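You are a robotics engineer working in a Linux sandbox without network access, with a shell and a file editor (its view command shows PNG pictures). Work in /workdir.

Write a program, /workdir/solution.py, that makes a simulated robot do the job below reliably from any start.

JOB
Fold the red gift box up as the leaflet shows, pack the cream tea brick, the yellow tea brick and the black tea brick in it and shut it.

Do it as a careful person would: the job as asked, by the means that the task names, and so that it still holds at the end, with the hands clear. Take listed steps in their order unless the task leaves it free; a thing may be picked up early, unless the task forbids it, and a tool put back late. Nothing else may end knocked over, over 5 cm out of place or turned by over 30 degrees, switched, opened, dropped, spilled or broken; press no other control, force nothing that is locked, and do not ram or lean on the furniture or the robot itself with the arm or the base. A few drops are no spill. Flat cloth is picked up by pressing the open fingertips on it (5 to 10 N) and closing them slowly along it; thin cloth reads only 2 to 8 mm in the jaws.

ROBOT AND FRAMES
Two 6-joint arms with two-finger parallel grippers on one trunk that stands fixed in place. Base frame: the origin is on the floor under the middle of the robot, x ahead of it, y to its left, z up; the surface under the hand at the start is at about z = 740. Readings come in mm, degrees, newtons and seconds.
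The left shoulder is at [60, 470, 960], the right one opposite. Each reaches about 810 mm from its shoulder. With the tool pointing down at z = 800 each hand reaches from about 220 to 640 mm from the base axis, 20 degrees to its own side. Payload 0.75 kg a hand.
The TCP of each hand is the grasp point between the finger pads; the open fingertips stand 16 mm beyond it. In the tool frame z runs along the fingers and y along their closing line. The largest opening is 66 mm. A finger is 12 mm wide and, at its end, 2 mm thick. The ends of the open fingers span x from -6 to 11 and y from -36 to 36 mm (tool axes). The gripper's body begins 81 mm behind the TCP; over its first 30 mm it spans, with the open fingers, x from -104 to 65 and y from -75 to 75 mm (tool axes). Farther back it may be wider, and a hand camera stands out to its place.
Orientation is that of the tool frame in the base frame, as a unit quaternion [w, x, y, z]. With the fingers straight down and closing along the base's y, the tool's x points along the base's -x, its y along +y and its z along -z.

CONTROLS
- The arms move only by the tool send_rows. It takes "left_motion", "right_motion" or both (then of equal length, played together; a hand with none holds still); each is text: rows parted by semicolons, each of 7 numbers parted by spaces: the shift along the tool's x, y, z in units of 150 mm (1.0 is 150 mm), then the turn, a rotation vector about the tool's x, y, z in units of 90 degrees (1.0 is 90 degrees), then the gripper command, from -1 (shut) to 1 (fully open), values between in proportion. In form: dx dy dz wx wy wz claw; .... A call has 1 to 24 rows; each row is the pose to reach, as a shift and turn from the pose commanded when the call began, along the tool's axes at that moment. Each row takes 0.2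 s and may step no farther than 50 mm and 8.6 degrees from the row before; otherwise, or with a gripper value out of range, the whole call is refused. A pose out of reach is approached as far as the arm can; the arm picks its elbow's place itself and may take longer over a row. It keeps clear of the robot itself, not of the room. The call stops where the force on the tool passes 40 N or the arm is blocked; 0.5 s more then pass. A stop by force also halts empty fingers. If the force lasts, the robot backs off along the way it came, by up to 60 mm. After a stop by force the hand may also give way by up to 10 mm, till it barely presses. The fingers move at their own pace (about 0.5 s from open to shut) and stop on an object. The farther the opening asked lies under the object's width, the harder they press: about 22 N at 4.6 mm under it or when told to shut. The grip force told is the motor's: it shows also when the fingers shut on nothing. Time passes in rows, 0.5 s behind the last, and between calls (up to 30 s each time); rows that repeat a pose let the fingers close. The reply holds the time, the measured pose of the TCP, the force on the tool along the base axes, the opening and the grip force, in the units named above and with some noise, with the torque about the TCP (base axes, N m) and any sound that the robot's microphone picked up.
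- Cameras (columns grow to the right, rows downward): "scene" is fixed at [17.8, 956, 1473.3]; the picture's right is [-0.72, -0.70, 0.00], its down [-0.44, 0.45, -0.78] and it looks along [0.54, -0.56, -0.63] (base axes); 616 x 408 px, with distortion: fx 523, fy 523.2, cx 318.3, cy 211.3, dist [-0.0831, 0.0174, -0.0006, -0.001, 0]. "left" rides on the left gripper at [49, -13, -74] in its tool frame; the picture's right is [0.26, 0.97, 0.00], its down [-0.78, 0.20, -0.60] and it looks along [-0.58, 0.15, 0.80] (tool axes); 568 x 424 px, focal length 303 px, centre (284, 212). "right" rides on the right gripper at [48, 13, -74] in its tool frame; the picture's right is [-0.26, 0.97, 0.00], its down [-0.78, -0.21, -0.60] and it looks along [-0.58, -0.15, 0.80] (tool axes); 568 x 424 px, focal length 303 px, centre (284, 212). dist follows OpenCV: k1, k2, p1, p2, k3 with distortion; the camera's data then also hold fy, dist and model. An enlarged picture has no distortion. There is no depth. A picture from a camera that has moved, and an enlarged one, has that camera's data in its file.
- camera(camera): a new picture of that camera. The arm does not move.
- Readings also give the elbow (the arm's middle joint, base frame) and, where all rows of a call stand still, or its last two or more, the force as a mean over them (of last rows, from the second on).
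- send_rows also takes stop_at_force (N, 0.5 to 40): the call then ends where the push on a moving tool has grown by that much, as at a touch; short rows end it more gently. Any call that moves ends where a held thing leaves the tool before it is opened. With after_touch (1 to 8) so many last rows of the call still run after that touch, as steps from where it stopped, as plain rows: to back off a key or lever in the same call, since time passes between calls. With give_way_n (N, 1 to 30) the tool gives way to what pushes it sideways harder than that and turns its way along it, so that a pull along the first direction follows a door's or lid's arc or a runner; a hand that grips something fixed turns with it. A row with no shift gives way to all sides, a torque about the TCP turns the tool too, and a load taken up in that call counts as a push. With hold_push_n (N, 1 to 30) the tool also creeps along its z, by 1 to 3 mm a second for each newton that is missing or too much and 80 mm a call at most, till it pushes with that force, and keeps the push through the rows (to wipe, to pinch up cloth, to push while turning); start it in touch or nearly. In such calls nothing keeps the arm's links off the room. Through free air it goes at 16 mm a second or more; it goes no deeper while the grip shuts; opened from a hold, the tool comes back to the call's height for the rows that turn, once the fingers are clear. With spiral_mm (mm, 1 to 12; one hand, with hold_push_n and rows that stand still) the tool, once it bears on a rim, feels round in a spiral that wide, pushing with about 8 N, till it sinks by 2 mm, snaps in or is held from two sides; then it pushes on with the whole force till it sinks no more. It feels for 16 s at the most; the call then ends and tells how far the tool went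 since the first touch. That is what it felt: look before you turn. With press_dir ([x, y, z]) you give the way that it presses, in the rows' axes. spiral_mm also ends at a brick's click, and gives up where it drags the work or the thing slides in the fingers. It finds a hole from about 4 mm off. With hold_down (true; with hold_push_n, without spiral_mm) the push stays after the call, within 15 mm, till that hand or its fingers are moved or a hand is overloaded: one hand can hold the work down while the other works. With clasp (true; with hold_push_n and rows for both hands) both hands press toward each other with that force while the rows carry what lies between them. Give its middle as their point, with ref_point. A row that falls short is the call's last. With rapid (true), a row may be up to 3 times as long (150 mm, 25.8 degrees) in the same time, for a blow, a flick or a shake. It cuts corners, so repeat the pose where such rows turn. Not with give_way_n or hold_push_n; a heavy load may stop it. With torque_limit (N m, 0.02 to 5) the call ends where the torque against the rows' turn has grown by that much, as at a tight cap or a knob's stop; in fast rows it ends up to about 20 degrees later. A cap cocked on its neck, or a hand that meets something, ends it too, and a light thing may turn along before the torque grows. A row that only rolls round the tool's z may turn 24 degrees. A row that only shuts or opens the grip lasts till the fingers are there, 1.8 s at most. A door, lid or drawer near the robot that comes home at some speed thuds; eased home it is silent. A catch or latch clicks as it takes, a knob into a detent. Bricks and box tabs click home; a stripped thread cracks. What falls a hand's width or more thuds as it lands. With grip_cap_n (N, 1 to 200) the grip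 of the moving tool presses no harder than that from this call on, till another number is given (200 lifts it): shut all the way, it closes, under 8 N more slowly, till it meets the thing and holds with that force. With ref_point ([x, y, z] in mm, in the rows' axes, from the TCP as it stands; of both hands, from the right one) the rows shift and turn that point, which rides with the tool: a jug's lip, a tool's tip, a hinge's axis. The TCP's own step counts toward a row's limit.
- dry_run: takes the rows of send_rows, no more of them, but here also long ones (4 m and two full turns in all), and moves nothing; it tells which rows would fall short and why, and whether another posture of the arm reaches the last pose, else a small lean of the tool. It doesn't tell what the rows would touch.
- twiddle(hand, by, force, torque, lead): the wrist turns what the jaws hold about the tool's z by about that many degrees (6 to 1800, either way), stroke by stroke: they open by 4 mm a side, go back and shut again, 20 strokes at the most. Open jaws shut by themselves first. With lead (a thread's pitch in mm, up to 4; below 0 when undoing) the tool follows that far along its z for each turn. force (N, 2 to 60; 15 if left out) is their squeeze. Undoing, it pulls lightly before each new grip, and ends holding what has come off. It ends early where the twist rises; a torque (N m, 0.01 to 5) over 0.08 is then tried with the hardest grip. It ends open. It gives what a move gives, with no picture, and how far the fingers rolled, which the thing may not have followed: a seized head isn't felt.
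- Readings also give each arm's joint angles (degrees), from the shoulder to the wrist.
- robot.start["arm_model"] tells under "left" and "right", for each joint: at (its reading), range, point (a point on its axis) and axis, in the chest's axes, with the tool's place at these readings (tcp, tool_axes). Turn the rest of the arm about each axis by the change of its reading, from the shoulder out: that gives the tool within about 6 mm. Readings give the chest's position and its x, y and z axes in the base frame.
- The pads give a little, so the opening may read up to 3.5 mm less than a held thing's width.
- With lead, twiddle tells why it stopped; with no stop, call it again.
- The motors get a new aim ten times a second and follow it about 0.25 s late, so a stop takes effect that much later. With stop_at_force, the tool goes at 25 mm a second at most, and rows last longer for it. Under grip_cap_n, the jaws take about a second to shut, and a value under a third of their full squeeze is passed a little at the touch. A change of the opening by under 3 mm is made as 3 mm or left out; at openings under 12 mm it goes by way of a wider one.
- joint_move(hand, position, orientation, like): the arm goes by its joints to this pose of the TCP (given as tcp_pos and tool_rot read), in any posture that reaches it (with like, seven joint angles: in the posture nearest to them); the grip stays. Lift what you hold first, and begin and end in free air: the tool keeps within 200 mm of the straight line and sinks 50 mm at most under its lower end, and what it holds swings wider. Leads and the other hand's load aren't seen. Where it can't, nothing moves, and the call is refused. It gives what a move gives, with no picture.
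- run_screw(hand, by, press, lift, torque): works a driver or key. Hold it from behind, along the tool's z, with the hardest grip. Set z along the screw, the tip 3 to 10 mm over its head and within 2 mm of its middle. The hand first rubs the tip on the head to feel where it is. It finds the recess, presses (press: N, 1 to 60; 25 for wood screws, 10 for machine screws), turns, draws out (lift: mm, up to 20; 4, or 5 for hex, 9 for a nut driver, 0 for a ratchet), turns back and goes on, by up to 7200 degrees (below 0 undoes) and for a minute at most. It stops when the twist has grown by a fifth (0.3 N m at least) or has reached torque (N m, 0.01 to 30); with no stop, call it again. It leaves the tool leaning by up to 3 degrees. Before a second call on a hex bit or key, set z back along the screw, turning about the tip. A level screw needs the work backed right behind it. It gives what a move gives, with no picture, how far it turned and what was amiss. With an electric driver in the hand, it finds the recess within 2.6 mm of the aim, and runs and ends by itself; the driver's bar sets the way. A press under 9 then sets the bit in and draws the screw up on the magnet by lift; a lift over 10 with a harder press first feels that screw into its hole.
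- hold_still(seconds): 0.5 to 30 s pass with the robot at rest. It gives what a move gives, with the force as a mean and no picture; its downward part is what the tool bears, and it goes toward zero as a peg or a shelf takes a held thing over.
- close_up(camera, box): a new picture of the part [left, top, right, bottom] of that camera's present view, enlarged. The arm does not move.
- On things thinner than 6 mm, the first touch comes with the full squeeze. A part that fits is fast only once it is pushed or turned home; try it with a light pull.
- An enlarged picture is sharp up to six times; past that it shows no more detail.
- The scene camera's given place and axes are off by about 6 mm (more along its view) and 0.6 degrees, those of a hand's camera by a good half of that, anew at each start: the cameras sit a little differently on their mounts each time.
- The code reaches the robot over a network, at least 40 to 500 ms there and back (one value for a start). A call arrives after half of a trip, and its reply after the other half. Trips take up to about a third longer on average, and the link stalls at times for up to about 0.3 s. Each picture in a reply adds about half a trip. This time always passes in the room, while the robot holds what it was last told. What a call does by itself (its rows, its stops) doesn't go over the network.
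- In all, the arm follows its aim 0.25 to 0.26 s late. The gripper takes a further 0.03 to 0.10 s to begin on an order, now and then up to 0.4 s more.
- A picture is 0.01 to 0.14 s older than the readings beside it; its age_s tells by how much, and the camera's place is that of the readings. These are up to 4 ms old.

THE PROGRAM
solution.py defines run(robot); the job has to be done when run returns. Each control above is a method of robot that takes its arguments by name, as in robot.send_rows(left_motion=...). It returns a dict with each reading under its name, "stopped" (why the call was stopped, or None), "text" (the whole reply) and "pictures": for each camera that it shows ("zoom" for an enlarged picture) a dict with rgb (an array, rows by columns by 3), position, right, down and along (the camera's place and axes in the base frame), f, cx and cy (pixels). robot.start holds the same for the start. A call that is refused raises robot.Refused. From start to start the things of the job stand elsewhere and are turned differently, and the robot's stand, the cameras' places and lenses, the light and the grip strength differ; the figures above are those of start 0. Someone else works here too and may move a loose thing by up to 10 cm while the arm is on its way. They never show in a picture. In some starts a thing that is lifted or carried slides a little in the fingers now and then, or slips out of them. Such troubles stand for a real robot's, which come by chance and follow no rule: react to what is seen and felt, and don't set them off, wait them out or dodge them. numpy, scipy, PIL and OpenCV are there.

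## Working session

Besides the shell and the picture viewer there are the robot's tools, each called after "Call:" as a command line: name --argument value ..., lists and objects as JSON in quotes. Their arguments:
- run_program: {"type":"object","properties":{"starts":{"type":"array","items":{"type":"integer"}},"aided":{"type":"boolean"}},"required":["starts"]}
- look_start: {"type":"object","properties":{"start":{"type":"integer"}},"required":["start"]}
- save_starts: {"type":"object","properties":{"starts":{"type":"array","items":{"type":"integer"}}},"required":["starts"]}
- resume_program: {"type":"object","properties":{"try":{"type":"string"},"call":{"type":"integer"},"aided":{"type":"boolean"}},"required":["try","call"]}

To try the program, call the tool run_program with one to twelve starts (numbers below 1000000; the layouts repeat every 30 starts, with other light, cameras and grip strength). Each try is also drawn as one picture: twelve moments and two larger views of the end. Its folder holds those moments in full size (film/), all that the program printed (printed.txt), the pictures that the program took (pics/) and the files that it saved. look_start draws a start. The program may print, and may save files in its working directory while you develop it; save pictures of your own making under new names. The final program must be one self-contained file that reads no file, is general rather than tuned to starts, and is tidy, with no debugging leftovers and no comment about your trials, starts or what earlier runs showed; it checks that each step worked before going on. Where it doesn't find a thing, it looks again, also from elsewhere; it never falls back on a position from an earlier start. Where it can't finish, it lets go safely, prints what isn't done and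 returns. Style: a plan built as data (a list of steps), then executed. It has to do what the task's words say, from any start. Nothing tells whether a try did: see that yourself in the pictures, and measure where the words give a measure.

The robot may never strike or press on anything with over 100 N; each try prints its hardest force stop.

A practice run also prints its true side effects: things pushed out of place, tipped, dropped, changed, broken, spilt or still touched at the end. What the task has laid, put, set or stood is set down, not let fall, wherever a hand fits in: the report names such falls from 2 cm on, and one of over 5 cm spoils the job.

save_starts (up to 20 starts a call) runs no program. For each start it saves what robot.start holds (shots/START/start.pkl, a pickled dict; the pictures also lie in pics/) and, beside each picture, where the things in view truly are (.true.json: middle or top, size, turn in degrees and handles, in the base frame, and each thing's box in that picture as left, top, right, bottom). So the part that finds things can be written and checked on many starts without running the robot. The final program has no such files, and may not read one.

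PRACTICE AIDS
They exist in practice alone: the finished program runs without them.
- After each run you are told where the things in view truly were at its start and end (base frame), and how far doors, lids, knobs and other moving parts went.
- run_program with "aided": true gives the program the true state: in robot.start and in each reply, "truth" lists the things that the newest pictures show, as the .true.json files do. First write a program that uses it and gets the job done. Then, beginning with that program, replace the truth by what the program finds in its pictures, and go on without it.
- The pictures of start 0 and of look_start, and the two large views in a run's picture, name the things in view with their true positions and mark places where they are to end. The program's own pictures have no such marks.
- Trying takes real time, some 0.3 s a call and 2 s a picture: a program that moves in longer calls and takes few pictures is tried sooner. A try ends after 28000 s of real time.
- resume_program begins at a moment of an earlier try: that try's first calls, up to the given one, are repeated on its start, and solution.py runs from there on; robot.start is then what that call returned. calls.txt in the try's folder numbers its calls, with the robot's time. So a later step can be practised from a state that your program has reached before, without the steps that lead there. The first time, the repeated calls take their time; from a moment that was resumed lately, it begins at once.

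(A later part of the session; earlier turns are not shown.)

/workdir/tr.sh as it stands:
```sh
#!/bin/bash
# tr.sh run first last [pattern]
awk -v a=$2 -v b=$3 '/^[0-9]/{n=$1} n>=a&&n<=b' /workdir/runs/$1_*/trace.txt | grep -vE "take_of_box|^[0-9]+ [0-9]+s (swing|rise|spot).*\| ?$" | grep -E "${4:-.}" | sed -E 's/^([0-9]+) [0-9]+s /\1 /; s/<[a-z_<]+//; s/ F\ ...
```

```bash
cd /workdir && cat src/j_*.py
```

```text
# ---------------------------------------------------------------- folding

def mirrored(how, side):
    """A hold that is given for work on the right side, for work on either."""
    u, v, z = how.spot
    return how if side == "right" else Hold((-u, v, z), 180 - how.toward, how.lean, 180 - how.roll, how.force)


def part(rig, hand):
    """Ends a piece of work: the holding hand lets go and both rise."""
    if rig.arms[OTHER[hand]].pressing:
        withdraw(rig, OTHER[hand], 60)
    for name in (hand, OTHER[hand]):
        rise(rig, name)


def gape(angles, name, point):
    return on_panel(name, angles, point)[0][2]


def start_side(rig, side):
    """Rocks a side up by its back ear, so that it stays open wide enough for a finger."""
    panel, top = PANELS[side + " side"], 32
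    grip = ear_grip(side, -20)
    ways = handy(rig, side, [Way(about(panel.pivot - MID * UP, panel.axis, angle) @ grip, 0, -4 * UP) for angle in range(0, top + 1, 4)])
    pinch_ear(rig, side, ways[0].pose)
    rig.work(side, ways[1:] + ways[-2:2:-2])
    rig.belief.set_fold(side + " side", springs_back_to(top), 4)
    rig.work(side, [Way(shift(3 * UP) @ ways[4].pose, 48)] * 2, cap=NO_CAP)
    withdraw(rig, side)
    part(rig, side)


def sweep(rig, hand, name, top, radius, along, holder):
    """Slides a finger under a panel and sweeps it over to an angle, from which it springs back."""
    panel, angles = PANELS[name], rig.belief.angles
    toward, was, foot = bearing(panel.out), angles[name], panel.pivot + along - MID * UP

    def way(angle):
        point, normal = on_panel(name, {name: angle}, foot + radius * panel.out)
        load = 150 / radius * np.clip((angle - was) / (13 + 0.7 * abs(was)), 0, 1)
        return straddle(toward, np.interp(angle, [20, 90], [48, 35]), point, np.interp(angle, [20, 90], [60, 24]), load * normal)

    first, rest = max(was - 15, 0), springs_back_to(top)
    ways = handy(rig, hand, [way(angle) for angle in np.linspace(first, top, int((top - first) / 8) + 2)])
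    gap = panel.length - radius
    outside = moved(ways[0], (gap + 14) * panel.out)
    approach(rig, hand, moved(outside, 22 * UP))
    touch = max(gap - 0.9 * gape(rig.belief.angles, name, foot + panel.length * panel.out), 0)
    rig.work(hand, [grounded(outside)])
    rig.work(hand, [grounded(moved(ways[0], touch * panel.out))], speed=6)
    hold(rig, OTHER[hand], holder)
    rig.belief.set_fold(name, rest, 6)
    follow(rig, hand, ways, chunk=5, within=2)
    back = [Way(way.pose) for way in ways[:int(len(ways) * (rest - 14 - first) / (top - first)) - 1:-1]]
    rig.work(hand, back + [moved(back[-1], 18 * panel.out + 45 * UP)], speed=14)
    part(rig, hand)


def turn_ear(rig, side, end, holder):
    """Takes an ear of a raised side by its faces and turns it inward with the wrist."""
    name, angles, top = f"{side} {end} ear", rig.belief.angles, 150
    v, was = 85 * PANELS[name].out[1], angles[name]
    ways = handy(rig, side, [Way(edge_grip({**angles, name: angle}, name, v)) for angle in np.linspace(was, top, 22)])
    hold(rig, OTHER[side], holder)
    pinch_edge(rig, side, ways[0].pose)
    rig.belief.set_fold(name, springs_back_to(top), 6)
    rig.work(side, ways + ways[:int(21 * (90 - was) / (top - was)) - 1:-1], speed=24)
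    release(rig, side, 22)
    part(rig, side)


def flatten_ear(rig, side, holder):
    """Squeezes a back ear flat against its side, so that it springs back to square and clears the back wall."""
    name, angles, s = side + " back ear", rig.belief.angles, SIGN[side]

    def way(angle, gap=0.0):
        poses = panel_poses({**angles, name: angle})
        outside = -8 * np.cos(np.radians(angle) / 2) - gap
        ear, wall = apply(poses[name], (s * 127.5, 86.2, outside)), apply(poses[side + " side"], (s * 127.5, 30.2, outside))
        return Way(tip_at(axes(-s * poses[side + " side"][:3, 0], wall - ear), (ear + wall) / 2), np.linalg.norm(wall - ear))

    ways = handy(rig, side, [way(angles[name], 5)] + [way(angle) for angle in np.linspace(angles[name], 170, 8)])
    hold(rig, OTHER[side], holder)
    approach(rig, side, moved(ways[0], 35 * UP))
    rig.belief.set_fold(name, 92, 6)
    rig.work(side, ways + [ways[-1]._replace(opening=0)] * 3, speed=18)
    rig.work(side, [way._replace(opening=way.opening + 3) for way in ways[::-1]] + [moved(ways[0], 45 * UP)], speed=24)
    part(rig, side)


def start_crease(rig, crease, top, side, holder):
    """Tips the tray toward a flat panel that is held down, so that the panel afterwards gapes off the table."""
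    panel, wall = PANELS[crease], edge_grip(rig.belief.angles, side + " side", 35)
    grip = about(apply(wall, TIP), panel.axis, 12) @ wall
    ways = handy(rig, "left", [Way(about(panel.pivot, panel.axis, -angle) @ grip, 0, -3 * UP) for angle in np.linspace(0, top, 7)])
    pinch_edge(rig, "left", ways[0].pose)
    hold(rig, "right", holder)
    rig.belief.set_fold(crease, springs_back_to(top) - 1, 3)
    rig.work("left", ways[1:] + ways[-1:] * 2 + [Way(way.pose) for way in ways[::-2]])
    withdraw(rig, "right", 50)
    release(rig, "left", 22)
    part(rig, "left")


def kink(rig, holder):
    """Bends the inner wall up from the held front wall, so that it leans inward when that is raised."""
    def way(angle):
        point, normal = on_panel("inner", {"top": 0.6 * angle, "inner": 0.4 * angle}, (22, -147.3, 0))
        return straddle(270, 38, point, np.interp(angle, [30, 80], [40, 16]), (6 + angle / 25) * normal * (angle > 0))

    ways = handy(rig, "right", [way(angle) for angle in range(0, 126, 5)])
    approach(rig, "right", moved(ways[0], 20 * UP - 22 * V))
    rig.work("right", [grounded(moved(ways[0], -22 * V))])
    rig.work("right", [grounded(moved(ways[0], -V))], speed=6)
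    hold(rig, "left", holder)
    rig.belief.set_fold("top", 55, 8)
    rig.belief.set_fold("inner", 0, 3)
    back = [Way(way.pose, way.opening) for way in ways[:8:-2]]
    rig.work("right", ways + back + [moved(back[-1], 20 * UP - 25 * V)])
    part(rig, "right")


def clamp(outer, inner, push=NO_PUSH):
    """Fingers round the front wall, with their tips at these places (v, z)."""
    run = np.subtract(inner, outer)
    return straddle(270, bearing(run), np.r_[0, outer], np.linalg.norm(run), push)


def roll_way(hang, radius):
    """One fingertip backs the front wall; the other is on the inner wall, which hangs so many degrees below level."""
    c, s = np.cos(np.radians(hang)), np.sin(np.radians(hang))
    v = np.interp(hang, [0, 50], [-65.5, -63])
    inner = (v + np.interp(hang, [-40, 0], [4, 7]) + radius * c + 1.5 * s, np.interp(hang, [-40, 0], [51, 46.5]) - radius * s + 1.5 * c)
    push = (0, np.interp(hang, [-40, 0, 20], [6, 3, 0]), -np.interp(hang, [-40, 0, 15, 50, 80], [0, 5, 10, 8, 4]))
    return clamp((v, min(np.interp(hang, [-45, 0, 20, 45, 90], [33, 32, 29, 23, 15.5]), inner[1])), inner, push)


def roll_over(rig, holder):
    """Raises the front wall, rolls the inner wall over the ears and squeezes it in till its tabs click."""
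    belief, hand = rig.belief, "right"
    raising = [straddle(270, 40, point, 64, normal * (4 + angle / 60) * (angle > 0)) for angle in range(0, 85, 6)
               for point, normal in [on_panel("front", {"front": angle}, (0, -100.5, 0))]]
    over = [straddle(270, lean, (0, -65.5, 33), opening, 6 * V) for lean, opening in ((46, 64), (52, 64), (59, 64), (59, 56), (59, 50), (59, 50))]
    rolling = [roll_way(hang, 31) for hang in range(-42, 25, 6)]
    sinking = [roll_way(25 + 7 * k, 34 + k) for k in range(6)] + [clamp((-63, 9), (-38, 7), -4 * UP), clamp((-63, 8), (-38, 5), -4 * UP)]
    ways = iter(handy(rig, hand, raising + over + rolling + sinking))
    raising, over, rolling, sinking = ([next(ways) for _ in stage] for stage in (raising, over, rolling, sinking))
    first = int(np.clip((belief.angles["front"] - 15) / 6, 0, 10))
    edge = min(corner[1] for ring in outlines(belief.angles)[1:4] for corner in ring)
    outside = moved(raising[first], min(edge - 8 + 100.5, -16) * V)
    hold(rig, "left", holder)
    approach(rig, hand, moved(outside, 20 * UP))
    rig.work(hand, [grounded(outside)])
    rig.work(hand, [grounded(raising[first])], speed=6)
    rig.work(hand, raising[first + 1:])
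    extra = follow(rig, hand, over + rolling, tries=3)
    withdraw(rig, "left", 70)
    follow(rig, hand, sinking, chunk=2, extra=extra)
    for fold, angle in (("front", 90), ("top", 82), ("inner", 97), ("left side", 89), ("right side", 89),
                        ("left front ear", 89), ("right front ear", 89)):
        belief.set_fold(fold, angle, 3)
    seat_tabs(rig, sinking[-1])


def seat_tabs(rig, low):
    hand, clicks = "right", rig.clicks
    rig.work(hand, [low._replace(opening=0)] * 3, cap=NO_CAP)
    check_grip(rig, hand, (5, 13))
    upright = Way(tip_at(axes(-UP, low.pose[:3, 1]), apply(rig.arms[hand].tool, TIP) * 0))
    tip = apply(inv(rig.belief.box), rig.arms[hand].tip)
    for z in (tip[2], 24, 32, 32):
        way = moved(upright, (0, tip[1], z))
        rig.work(hand, [way, way._replace(opening=0), way._replace(opening=0)])
        follow(rig, hand, [Way(shift(-3 * UP) @ way.pose, 0, -22 * UP)] * 2, tries=1)
        rig.work(hand, [way._replace(opening=22)] * 2)
        if rig.clicks >= clicks + 2:
            break
    withdraw(rig, hand, 50)
    part(rig, hand)


def hook_way(back, lid, lean, radius):
    point, normal = on_panel("lid", {"back": back, "lid": lid}, (20, 106.5 + radius, 0))
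    return straddle(90, lean, point, 64, 3 * normal)


def raise_back(rig, holder):
    """Lifts the lid by its far end till the back wall stands; both creases then keep a part of their bend."""
    back, lid = max(rig.belief.angles["back"], 0), rig.belief.angles["lid"]
    ways = [hook_way(angle, lid + min((angle - back) / 2, 12), np.interp(angle, [0, 40], [42, 50]), np.interp(angle, [back, 60], [103, 92]))
            for angle in np.linspace(back, 90, 14)]
    ways = handy(rig, "left", ways + [hook_way(90, angle, 50, np.interp(angle, [20, 50], [92, 84])) for angle in np.linspace(25, 52, 5)])
    hold(rig, "right", holder)
    low = moved(ways[0], -min(apply(ways[0].pose, TIP)[2] - 23, 5) * UP)
    approach(rig, "left", Way(shift(40 * V + 25 * UP) @ low.pose, 64))
    rig.work("left", [Way(shift(40 * V) @ low.pose)])
    rig.work("left", [Way(low.pose)], speed=7)
    rig.belief.set_fold("back", 40, 8)
    rig.belief.set_fold("lid", 22, 8)
    rig.work("left", ways + [Way(way.pose) for way in ways[:3:-1]])
    withdraw(rig, "left", 75)
    part(rig, "left")


def vee_way(back, lid, push):
    """The upper fingertip is on the lid; once the back wall stands, the lower one is behind it."""
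    radius = np.interp(back + lid, [60, 110, 135, 156], [85, 66, 55, 50])
    point, normal = on_panel("lid", {"back": back, "lid": lid}, (20, 106.5 + radius, -1.5))
    lean = 50 if back + lid < 125 else np.degrees(np.arccos(np.clip((64.5 - point[1]) / 60, 0.64, 0.93)))
    return Way(tip_at(leaning(90, lean), point, -60), 60, push * normal)


def pusher_way(lid, flap, push, off=0.0):
    """Closed fingertips on the outside of the lid's flap."""
    radius = np.interp(lid, [70, 76], [28, 22])
    point, normal = on_panel("flap", {"back": 90, "lid": lid, "flap": flap}, (-15, 219.5 + radius, -1.5 - off))
    return straddle(270, 48, point, 0, push * normal)


TUCK = [(57, 60), (58, 75), (60, 92), (61, 109), (62, 109), (65, 109), (68, 109), (71, 109), (73.5, 108), (76, 106)]


def shut(rig, holder):
    """The left hand brings the lid down while the right one bends the flap in behind the front wall.

    The flap is bent no farther than it must be: its spring against the front wall is what keeps the lid shut.
    """
    belief, left, right = rig.belief, rig.arms["left"], rig.arms["right"]
    back, lid, flap = (belief.angles[fold] for fold in ("back", "lid", "flap"))
    rising = [vee_way(angle, lid + 10 * (angle - back) / (90 - back), 3) for angle in np.linspace(back, 90, 9)]
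    rising += [vee_way(90, angle, 4) for angle in np.linspace(min(lid + 14, 45), 45, 3)]
    leaning_over = [vee_way(90, angle, 6) for angle in (50, 55, 60)]
    lowering = [vee_way(90, max(angle, 60), 0) for angle, _ in TUCK]
    closing = [vee_way(90, angle, 3) for angle in (80, 84, 88, 90, 91)]
    ways = iter(handy(rig, "left", rising + leaning_over + lowering + closing))
    rising, leaning_over, lowering, closing = ([next(ways) for _ in stage] for stage in (rising, leaning_over, lowering, closing))
    pushing = handy(rig, "right", [pusher_way(53, flap, 0, 20)] + [pusher_way(a, b, 9 * np.clip((b - flap) / 45, 0, 1)) for a, b in TUCK])
    hold(rig, "right", holder)
    approach(rig, "left", Way(shift(44 * V - 4 * UP) @ rising[0].pose, 60))
    rig.work("left", rising)
    right.pressing = 0.0
    rig.go("right", [moved(Way(right.goal), belief.box[:3, :3] @ (0, -45, 12))])
    rig.work("left", leaning_over)
    rig.work("right", [moved(pushing[0], (0, -30, -5)), pushing[0]])
    box, slide, extra = belief.box, 0.0, {hand: np.zeros(3) for hand in HANDS}
    for vee, pusher in zip(lowering, pushing[1:]):
        force = np.linalg.norm(pusher.push)
        ways = {"left": placed(box, [vee._replace(push=np.array([0, -0.85 * force, -3]))])[0],
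                "right": placed(box @ shift(slide * V), [pusher])[0]}
        rig.play({hand: rig.arms[hand].track([way._replace(push=limited(way.push + extra[hand], 20))], 12) for hand, way in ways.items()})
        behind = max(apply(inv(box) @ left.tool, TIP + side * left.width / 2 * V)[1] for side in (1, -1))
        slide = behind - 63 if force > 5 else 0.0
        ways["right"] = placed(box @ shift(slide * V), [pusher])[0]
        for hand, way in ways.items():
            extra[hand] += 0.55 * rig.arms[hand].stiffness() @ (apply(way.pose, TIP) - rig.arms[hand].tip)
    withdraw(rig, "right", 70)
    for fold, angle in (("back", 88), ("lid", 92), ("flap", 86)):
        belief.set_fold(fold, angle, 3)
    follow(rig, "left", closing, chunk=1, within=2)
    rig.work("left", [Way(shift(rise_by * (UP + V / 2)) @ closing[-1].pose) for rise_by in (8, 50)])
    part(rig, "left")


# ---------------------------------------------------------------- the bricks

BRICK_WIDTHS = (38, 48)
WAITING = [flat(x, -275, 0) for x in (335, 415, 495)]


def brick_grip(lean):
    """In the brick's frame; the hand's camera is on its +y side."""
    return tip_at(leaning(90, lean, -90), 8 * UP)


def is_aside(brick):
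    x, y, _ = apply(brick, block((-22, 22), (-38, 38), (0,))).T
    return y.max() < -228 and 290 < x.min() and x.max() < 540


def carrying_plan(rig, colour, places, leans):
    """The easiest way to take a brick to one of these places: the grip and the tool's poses there and here."""
    arm, options = rig.arms["right"], []
    for lean in leans:
        grip = brick_grip(lean)
        for here in (rig.bricks[colour] @ flat(0, 0, turn) @ grip for turn in (0, 180)):
            for there in (place @ grip for place in places):
                poses = [shift(up * UP) @ blend(here, there, s) for s, up in ((0, 0), (0, 45), (0.5, 45), (1, 45), (1, 0))]
                roll = abs(arm.chain.inverse(here)[0][5] - arm.chain.inverse(there)[0][5])
                if roll < 170 and all(arm.room(T) > 3 and space(T) > 10 for T in poses):
                    options.append((abs(lean) + roll / 20, grip, here, there))
    return min(options, key=lambda option: option[0])[1:] if options else None


def pick(rig, colour, grip, here):
    """Looks at a brick from above, takes it and returns the tool's pose there."""
    planned = here @ inv(grip)
    travel(rig, "right", Way(shift(45 * UP) @ here, FULL_OPENING))
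    del rig.bricks[colour]
    seen = spot(rig, planned, 130).get(colour)
    if seen is None:
        raise Trouble(f"the {colour} brick is not where it was")
    rig.bricks[colour] = seen
    seen = max((seen, seen @ flat(0, 0, 180)), key=lambda T: T[:3, 0] @ planned[:3, 0])
    if np.linalg.norm(seen[:3, 3] - planned[:3, 3]) > 20 or abs(wrap(yaw_of(seen) - yaw_of(planned))) > 15:
        raise Trouble(f"the {colour} brick has been moved")
    here = seen @ grip
    rig.go("right", [Way(shift(18 * UP) @ here, 60)])
    rig.go("right", [Way(here)])
    rig.go("right", [Way(here, 0)] * 2, cap=15)
    check_grip(rig, "right", BRICK_WIDTHS)
    return here


def set_down(rig, colour, there, plane):
    """Lowers the brick, lets go and looks where it lies."""
    rig.go("right", [Way(shift(4 * UP) @ there), Way(there, None, -2 * UP)], speed=14)
    rig.go("right", [Way(there, 51)] * 2, cap=NO_CAP)
    rig.go("right", [Way(shift(20 * UP) @ there), Way(shift(55 * UP) @ there, FULL_OPENING)], speed=16)
    rig.bricks.pop(colour, None)
    seen = spot(rig, plane, 90).get(colour)
    rise(rig, "right")
    if seen is None:
        raise Trouble(f"the {colour} brick is not where it was put")
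    rig.bricks[colour] = seen


def lay_aside(rig, colour):
    """Puts a brick to the right, out of the blank's way."""
    for _ in range(3):
        others = [find_brick(rig, other)[:2, 3] for other in COLOURS if other != colour]
        if is_aside(find_brick(rig, colour)):
            return
        free = [T for T in WAITING if all(np.linalg.norm(T[:2, 3] - other) > 76 for other in others)]
        free = free or [max(WAITING, key=lambda T: min(np.linalg.norm(T[:2, 3] - other) for other in others))]
        places = [shift(rig.belief.table * UP) @ T @ flat(0, 0, turn) for T in free for turn in (0, 180)]
        plan = carrying_plan(rig, colour, places, (0, 15, -15, 28, -28, 38))
        if plan is not None:
            break
        draw_near(rig, apply(rig.bricks.pop(colour), BRICK[2] * UP), rig.arms["right"].chain.shoulder)
    else:
        raise Trouble(f"the {colour} brick is out of reach")
    grip, here, there = plan
    here = pick(rig, colour, grip, here)
    rig.go("right", [Way(shift(30 * UP) @ T) for T in (here, there)], speed=22)
    check_grip(rig, "right", BRICK_WIDTHS)
    set_down(rig, colour, there, there @ inv(grip))


def pack(rig, colour, u):
    """Sets a brick on the box's floor, crosswise at this place."""
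    belief, place = rig.belief, flat(u, 3, 0, CARD)
    find_brick(rig, colour)
    plan = carrying_plan(rig, colour, [belief.box @ place], (0,))
    if plan is None:
        raise Trouble(f"the {colour} brick is out of reach")
    grip, here, there = plan
    stow(rig, "left")
    here = pick(rig, colour, grip, here)
    rig.go("right", [Way(shift(57 * UP) @ here), Way(shift(54 * UP) @ there)], speed=20)
    check_grip(rig, "right", BRICK_WIDTHS)
    rig.bricks[colour] = rig.arms["right"].tool @ inv(grip)
    look(rig, "right")
    set_down(rig, colour, belief.box @ place @ grip, belief.box @ place)


def is_packed(rig, colour):
    if colour not in rig.bricks:
        return False
    corners = apply(inv(rig.belief.box) @ rig.bricks[colour], block((-22, 22), (-38, 38), (0,)))
    return bool(np.all(np.abs(corners[:, :2]) < (90, 54)))
```

```bash
cd /workdir && cat src/k_*.py src/n_*.py
```

```text
# ---------------------------------------------------------------- the plan

COLOURS = ("cream", "yellow", "black")

# Where the box lies for each part of the work, so that both hands reach it leaning to their own sides.
SIDES, FRONT, WINGS, LID = flat(375, 0, -90), flat(405, 20, 0), flat(505, 0, 90), flat(400, -70, 0)

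SIDE_HOLD = Hold((-15, 0, 1), 180, 20, 0, 22)
EAR_HOLD = Hold((-50, -10, 1), 180, 15, 90, 20)
FRONT_HOLD = Hold((20, -76, 1), 270, 25, 180, 20)
KINK_HOLD = Hold((-21, -89, 1), 90, 42, 0, 24)
FLOOR_HOLD = Hold((0, 24, 1), 90, 42, 0, 24)
LID_HOLD = Hold((-45, 130, 1), 180, 25, 180, 22)
WING_HOLD = Hold((-20, 165, 1), 180, 25, 180, 24)
FLAP_HOLD = Hold((-20, 150, 1), 260, 35, 200, 24)
WALL_HOLD = Hold((-18, -53, 47.5), 270, 40, 180, 13)

# A step: its name, where the box must lie, what to do, and the range of angles for each fold that shows it done.
Step = namedtuple("Step", "what place act folds done", defaults=({}, None))


def make_plan():
    plan = [Step("find the blank", None, get_bearings)]
    plan += [Step(f"lay the {colour} brick aside", None, partial(lay_aside, colour=colour)) for colour in COLOURS]
    plan += [Step("calibrate the arms at the work place", SIDES, calibrate)]
    for side in HANDS:
        name = side + " side"
        plan += [Step(f"start the {name}", SIDES, partial(start_side, side=side), {name: (6, 110)})]
    for side in HANDS:
        name = side + " side"
        act = partial(sweep, hand=side, name=name, top=149, radius=35, along=0 * V, holder=mirrored(SIDE_HOLD, side))
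        plan += [Step(f"fold the {name} up", SIDES, act, {name: (70, 100)})]
    for side in HANDS:
        holder = mirrored(EAR_HOLD, side)
        plan += [Step(f"turn the {side} {end} ear in", SIDES, partial(turn_ear, side=side, end=end, holder=holder),
                      {f"{side} {end} ear": (66, 105)}) for end in ("front", "back")]
        plan += [Step(f"square the {side} back ear", SIDES, partial(flatten_ear, side=side, holder=holder), {side + " back ear": (85, 105)})]
    plan += [Step("start the front wall", FRONT, partial(start_crease, crease="front", top=32, side="left", holder=FRONT_HOLD), {"front": (3.5, 110)}),
             Step("bend the inner wall", FRONT, partial(kink, holder=KINK_HOLD), {"top": (42, 110)}),
             Step("lock the front wall", FRONT, partial(roll_over, holder=FLOOR_HOLD), {"front": (80, 100)}, lambda rig: rig.clicks >= 2),
             Step("start the lid", WINGS, partial(start_crease, crease="lid", top=30, side="right", holder=LID_HOLD), {"lid": (4, 60)})]
    for side in HANDS:
        name = side + " wing"
        act = partial(sweep, hand=OTHER[side], name=name, top=178, radius=27, along=12 * V, holder=mirrored(WING_HOLD, side))
        plan += [Step(f"fold the {name} up", WINGS, act, {name: (86, 105)})]
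    plan += [Step("fold the flap up", LID, partial(sweep, hand="left", name="flap", top=100, radius=27, along=0 * U, holder=FLAP_HOLD),
                  {"flap": (35, 100)}),
             Step("raise the back wall", LID, partial(raise_back, holder=WALL_HOLD), {"back": (25, 100), "lid": (10, 100)})]
    plan += [Step(f"pack the {colour} brick", LID, partial(pack, colour=colour, u=u), {}, partial(is_packed, colour=colour))
             for colour, u in zip(COLOURS, (-52, 0, 52))]
    plan += [Step("shut the lid", LID, partial(shut, holder=WALL_HOLD), {"back": (82, 98), "lid": (84, 100)})]
    return plan


PLAN = make_plan()
TRIES = 4


def let_go(rig):
    """Opens the fingers a little and takes both hands back and up, out of the work."""
    for hand, arm in rig.arms.items():
        try:
            if not arm.pressing:
                rig.go(hand, [Way(arm.goal, arm.width + 12)] * 2, cap=NO_CAP)
            if arm.tip[2] < raised(rig, hand, arm.goal)[2, 3] - 25:
                withdraw(rig, hand, 60)
            rise(rig, hand)
        except Trouble as trouble:
            print(f"the {hand} hand could not back off: {trouble}")


def is_done(rig, step):
    angles = rig.belief.angles
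    return all(low <= angles[fold] <= high for fold, (low, high) in step.folds.items()) and (step.done is None or step.done(rig))


def attempt(rig, step, again):
    if again and step.place is not None:
        survey(rig, step.folds)
        if step.folds and is_done(rig, step):
            return True
    if step.place is not None:
        bring(rig, step.place)
    step.act(rig)
    if step.folds:
        survey(rig, step.folds)
    return is_done(rig, step)


def carry_out(rig, step):
    for count in range(TRIES):
        try:
            if attempt(rig, step, count > 0):
                return True
            print(f"{step.what}: the check shows it not done")
        except Trouble as trouble:
            print(f"{step.what}: {trouble}")
            let_go(rig)
    return False


def run(robot):
    rig = Rig(robot)
    for number, step in enumerate(PLAN):
        if not carry_out(rig, step):
            print("Not done:", "; ".join(left.what for left in PLAN[number:]))
            return
    print("The box is folded, packed and shut.")
import pickle,os,sys,time,traceback
from PIL import Image
np.set_printoptions(precision=1,suppress=True,linewidth=200)
TN={'front':'front wall','top':'wall top','inner':'inner wall','back':'back wall','flap':'lid flap','left wing':'left lid wing','right wing':'right lid wing'}
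_log=open('log.txt','a',buffering=1) if os.path.basename(os.getcwd())!='workdir' else sys.stdout
def log(*a): _log.write(' '.join(map(str,a))+'\n')
_print=print
def print(*a): _print(*a); log('!!',*a)
def short(f): return ''.join(w[0] for w in f.split()) if ' ' in f else f
class Spy:
    """counts calls, remembers the truth, traces each call"""
    def __init__(s,robot,n=0): s.r=robot; s.n=n; s.start=robot.start; s.Refused=robot.Refused; s.truth={}; s.bricks=[]; s.clock=0; s.keep(robot.start); s.rig=None; s.old={}; s.tr=open('trace.txt','a',buffering=1)
    def keep(s,r):
        for t in r.get('truth') or []:
            if t['name']!='tea brick': s.truth[t['name']]=t
        s.bricks=[t for t in r.get('truth') or [] if t['name']=='tea brick']
        if 'clock' in r: s.clock=r['clock']
    def __getattr__(s,name):
        def call(**k):
            s.n+=1
            r=getattr(s.r,name)(**k); s.keep(r); s.last=r
            extra=[l for l in r['text'].splitlines() if not l.startswith(('clock','left_','right_','chest','left joints','right joints')) and 'times; it' not in l and 'stops so far' not in l]
            f=sys._getframe(1); st=[]
            while f and len(st)<9: st.append(f.f_code.co_name); f=f.f_back
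            st=[x for x in st if x not in('play','go','work','run','attempt','carry_out','debug','<module>','take','g','<listcomp>') and not x.startswith('_')][:3]
            if extra and name not in('camera','close_up'): log('   [%d]'%s.n,'<'.join(st),extra)
            line='%d %.0fs %s'%(s.n,s.clock,'<'.join(st))
            if name in('send_rows','joint_move') and s.rig:
                B=inv(s.rig.belief.box)
                for h in HANDS:
                    if h+'_motion' in k or k.get('hand')==h:
                        a=s.rig.arms[h]; T=s.rig.belief.tool(h,a.chain.inverse(from_reading(r[h+'_tcp_pos'],r[h+'_tool_rot']))[0])
                        line+=' %s%s lag%s w%.1f F%s'%(h[0],apply(B@T,TIP).round(),((apply(a.goal,TIP)-apply(T,TIP))@B[:3,:3].T).round(),r[h+'_gripper_width'],(B[:3,:3]@r[h+'_wrist_force']).round())
            if s.truth.get('red gift box'):
                b=s.truth['red gift box']; now=dict(s.angles(),x=b['centre'][0],y=b['centre'][1],z=b['centre'][2],yaw=b['yaw'],tilt=b['tilt'])
                ch={f:a for f,a in now.items() if abs(a-s.old.get(f,0))>.9}; s.old.update(ch)
                line+=' | '+' '.join('%s=%.0f'%(short(f),a) for f,a in ch.items())
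            s.tr.write(re.sub(r'\s+',' ',line.replace('.]',']').replace('. ',' ').replace('[ ','[').replace('-0 ','0 '))+'\n')
            return r
        return call
    def angles(s):
        return {f:s.truth['red gift box '+TN.get(f,f)]['now'] for f in FOLDS if 'red gift box '+TN.get(f,f) in s.truth}
def compare(rig):
    r=rig.robot; be=rig.belief; b=r.truth.get('red gift box'); B=be.box
    if not b: return 'box %s %.0f '%(B[:2,3],yaw_of(B))+' '.join('%s=%.0f'%(short(f),a) for f,a in be.angles.items() if abs(a)>2)
    an=r.angles(); last=getattr(r,'shown',{}); r.__dict__['shown']=dict(an); last=last if isinstance(last,dict) else {}
    return 'box %s %.0f err %s %.1f '%(B[:2,3].round(),yaw_of(B),B[:3,3]+[0,0,1]-b['centre'],wrap(yaw_of(B)-b['yaw']))+' '.join('%s=%.0f(%.0f)'%(short(f),a,be.angles[f]) for f,a in an.items() if abs(a-be.angles[f])>2.5 or abs(a-last.get(f,0))>1.5)
def save(rig,k):
    pickle.dump((rig.robot.n,k,{k:v for k,v in rig.__dict__.items() if k not in('belief','arms','robot')},{k:v for k,v in rig.belief.__dict__.items() if k!='chains'},{h:{k:v for k,v in a.__dict__.items() if k not in('chain','belief')} for h,a in rig.arms.items()},{h:a.chain.__dict__ for h,a in rig.arms.items()}),open(f'ck_{rig.robot.n}.pkl','wb'))
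def load(robot,path):
    n,k,rd,bd,ad,cd=pickle.load(open(path,'rb'))
    rig=Rig.__new__(Rig); rig.__dict__.update(rd); rig.robot=robot and Spy(robot,n)
    ch={}
    for h in HANDS: ch[h]=Chain.__new__(Chain); ch[h].__dict__.update(cd[h])
    rig.belief=Belief.__new__(Belief); rig.belief.__dict__.update(bd); rig.belief.chains=ch; rig.arms={}
    for h in HANDS:
        a=Arm.__new__(Arm); a.__dict__.update(ad[h]); a.chain=ch[h]; a.belief=rig.belief; rig.arms[h]=a
    return rig,k
def snap(rig,tag,at=(0,0,20),size=170):
    """scene close-up round a point of the box frame"""
    v=View('scene',SCENE[0]); P=apply(inv(v.read),apply(rig.belief.box,at)); u=v.project(P); w=size*v.f[0]/P[2]
    w=max(w,52); box=[int(max(u[0]-w,0)),int(max(u[1]-w*.66,0)),int(min(u[0]+w,v.width)),int(min(u[1]+w*.66,v.height))]
    im=np.ascontiguousarray(rig.robot.close_up(camera='scene',box=box)['pictures']['zoom']['rgb'])
    im=np.uint8(255*np.clip(im/np.percentile(im,99),0,1)**.7)
    cv2.putText(im,'%d %s'%(rig.robot.n,tag),(4,18),0,.6,(255,255,0),2); Image.fromarray(im).save('snap_%04d.jpg'%rig.robot.n)
SCENE=[None]
def overlay(be,view,name,tag=''):
    C=inv(be.box)@be.camera(view)[0]; im=np.uint8(255*np.clip(view.rgb/np.percentile(view.rgb,99),0,1)**.7)
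    im[view.hidden]=im[view.hidden]//2+np.uint8([0,0,60])
    m=match_rim(view,C,be.angles,3); tg=m.target[m.found]
    for ring in outlines(be.angles):
        X=apply(inv(C),ring)
        if X[:,2].min()>10: cv2.polylines(im,[np.int32(view.project(X)*16)],True,(0,255,255),1,cv2.LINE_AA,4)
    for t in tg: im[int(np.clip(t[1]+.5,0,view.height-1)),int(np.clip(t[0]+.5,0,view.width-1))]=(255,255,0)
    cv2.putText(im,'%s %s'%(name,tag),(4,18),0,.6,(255,255,0),2); Image.fromarray(im).save('ov_%s.jpg'%name)
_see=Belief.see_box; RIG=[None]
def see_box(be,views,reaches):
    rig=RIG[0]; n=rig.robot.n; st=be.state; tips={h:apply(inv(be.box),a.tip) for h,a in rig.arms.items()}
    who=[sys._getframe(k).f_code.co_name for k in (1,2)]; who=who[who[0]=='fit_box']
    met,tried=_see(be,views,reaches)
    rig.robot.tr.write('   %s %s %d/%d %s\n'%(who,''.join(v.name[0] for v in views),met,tried,(apply(inv(be.box),rig.arms[views[0].name].tip)-tips[views[0].name]) if who=='look' else ''))
    if who!='seek_box':
        for v in views: overlay(be,v,'%04d%s'%(n,v.name[0]),'%s %d/%d'%(who,met,tried))
    if not os.path.exists('see_%04d.pkl'%n): pickle.dump((st,reaches,[(v.name,v.rgb,v.read,v.f,v.centre,v.dist,np.packbits(v.hidden)) for v in views],rig.robot.angles(),rig.robot.truth.get('red gift box'),{h:c.__dict__ for h,c in be.chains.items()}),open('see_%04d.pkl'%n,'wb'))
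    return met,tried
_spot=spot_bricks
def spot_bricks_(view,camera,plane,radius):
    f=_spot(view,camera,plane,radius); r=RIG[0].robot; out=[]
    for c,(fit,T) in f.items():
        t=min(r.bricks,key=lambda b:np.linalg.norm(b['centre'][:2]-T[:2,3]),default=None)
        out.append('%s %.2f %s'%(c,fit,T[:2,3].round())+(' err %s %.0f'%(T[:2,3]-t['centre'][:2],wrap(2*(yaw_of(T)-t['yaw']))/2) if t else ''))
    r.tr.write('   spot '+'; '.join(out)+'\n'); return f
def debug(robot,ck=None,stop=99,tries=None,after=None):
    global TRIES,spot_bricks
    Belief.see_box=see_box; spot_bricks=spot_bricks_
    if tries: TRIES=tries
    if ck:
        import glob; d=glob.glob('/workdir/runs/'+ck[0]+'_*')[0]; rig,k=load(robot,'%s/ck_%d.pkl'%(d,ck[1])); SCENE[0]=pickle.load(open(d+'/scene.pkl','rb'))
    else: rig,k=Rig(Spy(robot)),0; SCENE[0]=robot.start['pictures']['scene']
    pickle.dump(SCENE[0],open('scene.pkl','wb')); RIG[0]=rig.robot.rig=rig; t0=time.time()
    try:
        for k in range(k,min(stop,len(PLAN))):
            rig.robot.tr.write('== %d %s\n'%(k,PLAN[k].what))
            ok=carry_out(rig,PLAN[k]); save(rig,k+1)
            log('%d %s%s [%d %.0fs/%.0fs] %s'%(k,PLAN[k].what,'' if ok else ' FAILED',rig.robot.n,rig.robot.clock,time.time()-t0,compare(rig)))
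            if not ok: break
        if after: after(rig)
    except Exception: log(traceback.format_exc()); raise
```

```bash
cd /workdir && ls old runs | tr '\n' ' '; grep -n "^def " old/n_exp.py | tr '\n' ';'; echo; cat runs/060*/log.txt | tail -20; ./tr.sh 060 462 520 | head -70
```

```text
old: n_exp.py src1 x_1.py x_2.py x_calib.py x_fric.py  runs: 002_start0 003_start4 004_start4 005_start4 006_start12 006_start4 007_start12 007_start4 008_start4 009_start12 010_start12 011_start12 012_start12 013_start12 014_start12 015_start12 016_start12 017_start12 018_start12 019_start12 020_start12 021_start12 022_start12 023_start12 024_start12 025_start12 026_start12 027_start12 028_start12 029_start12 030_start12 031_start12 032_start12 033_start12 034_start12 035_start12 036_start12 037_start12 038_start12 039_start12 040_start12 041_start12 042_start12 043_start12 044_start12 045_start12 046_start12 047_start12 048_start12 049_start12 050_start12 051_start12 052_start12 053_start12 054_start12 055_start12 056_start12 057_start12 058_start12 059_start12 060_start12 1:def sync(rig):;7:def posture(B,toward,lean,closing):;11:def flipbest(rig,h,R,p):;13:def at(R,p,point=TIP): return pose(R,p-R@point);14:def finger(R,d,w):;17:def travel(rig,h,T,opening=None,high=110):;22:def park(rig,h,high=110):;25:def hold(rig,h,spot,toward,lean=25,f=18,high=110,closing=None):;28:def unhold(rig,h,up=70):;30:def pinch_ear(rig,h,s):;38:def rock_side(rig,h,s,T,a=45):;43:def sweep(rig,h,name,along,top,r,lean=35,w=30,k=.22,start=None,back=True,side_lean=0):;57:def start_lift(rig,h,edge,out,path,G,lean=7,closing_lean=0,ft=4,steps=1):;67:def side_path(top): return [(44.5*(1-np.cos(a)),44.5*np.sin(a)) for a in np.radians(np.arange(2.5,top+1,2.5))];68:def duo(rig,h,poses,pushes,o=None,N=22,share=.6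,opening=None,**opt):;77:def pry(rig,h,o,edge,out,path,F=14,lean=20,steps=1,N=22,w=66,closing=None):;87:def arc_path(L,top,k=.22,step=4): return [(L*(1-np.cos(np.radians(a))),L*np.sin(np.radians(a)),a,k*min(a,13+.42*(a-13))) for a in np.arange(0,top+1,step)];88:def look(rig,h,show=False):;94:def hover(rig,h,Tb,opening,up=18,high=110,show=False,back=(0,0,0)):;99:def bpose(rig,h,toward,lean,closing,p,w=0,fing=None):;102:def crack(rig,h,s,f=20,cap=9,a=17):;110:def ear_pose(be,name,a,r=27,depth=17,side=None):;116:def turn_ear(rig,h,name,top,k=3.3):;130:def planes_of(h): return np.unique(ConvexHull(h).equations.round(4),axis=0);131:def cloud_of(h,step=18):;135:def hand_model(w):;141:def dist_pts(T,w,pts,parts=slice(None)):;143:def hand_gap(A,wa,B,wb): return min(dist_pts(A,wa,apply(B,hand_model(wb)[1])),dist_pts(B,wb,apply(A,hand_model(wa)[1])));144:def panel_cloud(P,step=6):;149:def box_gaps(Tb,w,angles,below=12):;153:def other(h): return 'left' if h=='right' else 'right';155:def wall_pose(be,name,along=0,depth=20,a=None,flip=1):;160:def carry_box(rig,h,name,G,along=0):;169:def chain_path(top,step=.35):;175:def tip_box(rig,h,name,along,crease,a=28,pre=12):;188:def sdf_hand(q,w):;195:def coarse(w):;199:def box_cloud(angles,skip=(),step=3):;201:def hold_pose(spot,az,lean,roll):;205:def find_hold(ch,B,spots,work,clouds,azs=range(0,360,20),leans=(15,25,35,42),verbose=True):;221:def hold2(rig,h,spot,az,lean,roll,f=22,high=110):;223:def two_tips(u,o,i,flip):;227:def crimp_path(u,flip,r=27):;236:def sweep_poses(angles,name,along,r,lean,w,flip,turn=0):;242:def pick_flip(rig,h,f):;246:def sweep2(rig,h,name,top,r,along=0,lean=35,w=20,M=250,holder=None,back=True,begin=0):;260:def tip2(rig,h,name,along,presses,pre=12):;274:def kw(a): return float(np.interp(a,[30,80],[40,16]));275:def kink_poses(along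,flip,r=34,lean=38):;282:def kink(rig,h,top=128,along=22,at_v=-89):;293:def crimp_path(u,flip,top0,inn0,r=27):;303:def crimp(rig,h):;315:def crimp_poses(flip,u=0,side=20):;324:def crimp2(rig,h,F=12):;338:def crimp_pose(i,flip,u=0,r=35):;343:def crimp3(rig,h,F=10):;367:def crimp_pose(i,flip,u=0,r=32):;373:def crimp4(rig,h,F=8):;391:def follow(rig,h,path,o=None,chunk=2,limit=22,within=3,tries=3,extra=None,tag='f'):;404:def crimp_pose(i,flip,u=0,r=31):;411:def crimp4(rig,h,F=8):;421:def crimp5(rig,h):;432:def anchor(rig,h):;435:def crack2(rig,h,name,along,f=20,cap=9,a=17,w=58):;443:def sweep3(rig,h,name,top,r,along=0,lean=35,w=24,M=150,o=None):;452:def sweep4(rig,h,name,top,r,spots,azs,along=0,lean=35,w=24,M=150,flatten=('lid',)):;463:def travel(rig,h,T,opening=None,high=110):;473:def lid_pose(back,lid,flip,s=100,lean=40,w=64,u=0,off=0):;476:def back_up(rig,h,top=22):;485:def back_up(rig,h,top=22):;494:def tip2(rig,h,name,along,presses,pre=12):;508:def squeeze_pose(an,name,a,flip,r=30,depth=18):;512:def flatten_ear(rig,h,name,top=172):;520:def squeeze_pose(an,name,a,flip,r=28,depth=17,gap=0):;524:def flatten_ear(rig,h,name,top=170):;534:def pack(rig,h,Bk,u):;542:def shut_path(flip,u,b0,l0):;546:def shut(rig,h):;558:def horn(rig,o,u=-15,v=-51.5):;561:def back_up(rig,h,top=20):;569:def shut(rig,h):;581:def shut_path(flip,u,b0,l0):;585:def back_up(rig,h,top=52):;593:def vee_pose(back,lid,flip,u=20,w=60):;598:def tuck_pose(lid,flap,flip,r=27,u=-15,off=0):;601:def shut(rig,h,top=106):;613:def tuck(rig,h,flip,top):;629:def tuck2(rig,h,flip,top=109):;
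!! fold the left side up: the check shows it not done
7 fold the left side up [229 378s/59s] box [377.  -7.] -90 err [ 2.  -4.4 -2.4] -0.7 rs=11(11) ls=81(81) lfe=-12(-12) lbe=-12(-12)
!! fold the right side up: the check shows it not done
8 fold the right side up [279 447s/117s] box [380.  -8.] -90 err [ 1.9 -3.6 -1.4] -0.7 rs=82(82) rfe=-11(-11) rbe=-11(-10)
9 turn the left front ear in [302 491s/153s] box [381.  -6.] -89 err [ 2.6 -3.2 -2.3] -0.4 lfe=74(74)
10 turn the left back ear in [324 532s/187s] box [380.  -4.] -89 err [ 1.1 -2.3 -2.2] -0.9 lbe=74(75)
11 square the left back ear [344 574s/219s] box [380.  -3.] -89 err [ 0.3 -1.3 -2.2] -0.9 ls=74(75) lbe=92(92)
12 turn the right front ear in [367 618s/255s] box [381.  -4.] -89 err [ 1.4 -0.9 -2.2] -0.3 rfe=74(74)
13 turn the right back ear in [389 659s/286s] box [382.  -5.] -90 err [ 1.  -1.2 -2.1] -0.9 rbe=74(75)
14 square the right back ear [408 705s/320s] box [383.  -6.] -90 err [ 1.8 -2.  -2.1] -1.1 rs=76(76) rbe=101(102)
15 start the front wall [444 766s/365s] box [408.  24.] 3 err [ 1.2 -2.4 -2. ] -0.4 front=7(7) rs=76(74)
16 bend the inner wall [462 800s/388s] box [407.  29.] 2 err [ 0.1 -3.5 -2. ] -1.1 top=52(53)
   [484] follow<roll_over ['stopped in row 2 (right hand): the held thing left the tool; the commanded pose is now the measured one']
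!! lock the front wall: the right hand does not hold what it should (opening 14 mm)
!! lock the front wall: the box is not as it was last seen
17 lock the front wall FAILED [511 874s/462s] box [406.  19.] 2 err [ 0.9 -7.2 -2. ] -1.2 front=52(51) top=53(77) inner=59(97) rs=84(84) rfe=82(92) ls=84(85) lfe=82(89)
   survey lr 419/427 
== 17 lock the front wall
464 travel l[1 25 15] lag[-1 -1 0] w0.0 | 
   look l 11/16 [0.2 1.  0.2]
466 hold l[1 24 2] lag[-1 0 -1] w0.0 | x=408 y=30 z=741
468 travel l[1 24 2] lag[-1 0 -1] w0.0 r[ 1 -117 43] lag[-1 0 -1] w65.7 | 
   look r 68/76 [-2.   2.   0.8]
470 roll_over l[0 25 2] lag[-1 0 -1] w0.0 r[ -1 -119 22] lag[1 1 -0] w65.4 | 
471 roll_over l[0 25 2] lag[-1 0 -1] w0.0 r[ 2 -81 22] lag[-2 5 -0] w65.7 | 
472 roll_over l[0 25 2] lag[-1 0 -1] w0.0 r[ 0 -45 60] lag[0 3 0] w66.0 | front=80 top=50 rs=74 rfe=88 ls=73 lfe=89 x=409
473 follow l[0 25 2] lag[-1 0 -1] w0.0 r[ 1 -50 60] lag[-1 1 1] w66.0 | front=85 top=47 rfe=94 lfe=94
474 follow l[0 25 2] lag[-1 0 -1] w0.0 r[ 0 -52 56] lag[0 -1 -2] w50.7 | front=88 top=46 rfe=98 lfe=99
475 follow l[0 25 2] lag[-1 0 -1] w0.0 r[-1 -50 50] lag[1 0 -0] w44.7 | top=57 rs=76 rfe=102 ls=76 lfe=103
476 follow l[0 25 2] lag[-1 0 -1] w0.0 r[-1 -46 44] lag[1 -1 0] w42.6 | front=89 top=73 inner=5 rs=83 rfe=108 ls=83 lfe=109 y=29
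477 follow l[0 25 2] lag[-1 0 -1] w0.0 r[-1 -47 35] lag[1 1 3] w42.3 | top=93 inner=7 rs=91 rfe=102 ls=92 lfe=103
478 follow l[0 25 2] lag[-1 0 -1] w0.0 r[-1 -48 35] lag[1 1 3] w42.0 | top=94 ls=90 lfe=93
479 follow l[0 25 2] lag[-1 0 -1] w0.0 r[-1 -47 35] lag[1 1 3] w42.0 | 
480 follow l[0 25 2] lag[-1 0 -1] w0.0 r[-1 -47 32] lag[1 0 -0] w36.6 | top=98 inner=15 rs=90 rfe=90 lfe=90
481 withdraw l[-1 72 53] lag[0 0 0] w0.0 | rfe=90 y=30
482 follow r[ 1 -45 29] lag[-1 0 -1] w38.1 | inner=21 y=29
483 follow r[ 1 -47 23] lag[-1 1 -2] w33.3 | inner=35 y=30
484 follow r[ 2 -48 19] lag[-2 -1 -5] w26.1 | inner=50 x=410 y=33
485 anchor r[ 2 -48 19] lag[0 0 -0] w26.1 | x=409 y=32 z=742
486 follow r[ 2 -48 16] lag[-2 -1 -3] w26.1 | inner=52 z=741
487 follow r[ 0 -49 11] lag[0 0 2] w27.3 | inner=55 y=30
488 follow r[ 1 -50 10] lag[-1 -1 -4] w26.7 | inner=58 y=31
489 follow r[ 1 -50 10] lag[-1 -1 -4] w26.7 | 
490 seat_tabs r[ 2 -50 10] lag[-2 0 -3] w14.1 | front=90 top=69 inner=104 rs=88 ls=88 x=410 y=37 z=742
491 let_go l[-1 72 53] lag[0 0 -0] w12.0 | top=71 inner=109 y=39 z=741
492 withdraw l[-2 113 88] lag[1 0 10] w12.0 | 
494 let_go r[ 1 -51 6] lag[-1 1 1] w19.2 | front=89 top=74 inner=95 x=409 y=35 z=742
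495 withdraw r[0 -42 69] lag[0 -1 -3] w19.2 | inner=92 back=1 x=408 y=39 z=790 tilt=12
496 rise r[-2 -44 102] lag[2 1 1] w20.1 | inner=90 x=407 y=34 z=816 tilt=18
497 swing l[-115 212 259] lag[-1 -1 9] w65.7 | x=406 z=817
498 swing r[-103 -124 268] lag[0 0 1] w66.0 | front=52 top=53 inner=59 back=0 rs=84 rfe=82 ls=84 lfe=82 x=407 y=22 z=742 tilt=0
   survey lr 314/416 
   survey lr 374/417 
502 travel l[-1 25 5] lag[1 -1 10] w0.0 | 
   look l 18/31 [0.5 0.9 0.2]
504 hold l[0 23 1] lag[0 1 0] w0.0 | x=408 y=19 z=741
505 swing r[-1 -86 104] lag[1 1 -0] w66.0 | x=409
506 travel l[1 23 1] lag[-1 1 0] w0.0 r[0 -86 64] lag[0 0 -0] w66.0 | 
   look r 57/113 [-1.7  2.2  0.3]
508 withdraw l[-2 65 37] lag[2 -1 9] w0.0 | x=405 y=26 z=742
510 let_go r[0 -87 61] lag[0 1 2] w66.0 | 
511 withdraw r[ 1 -123 109] lag[-1 -1 0] w66.0 | 
```

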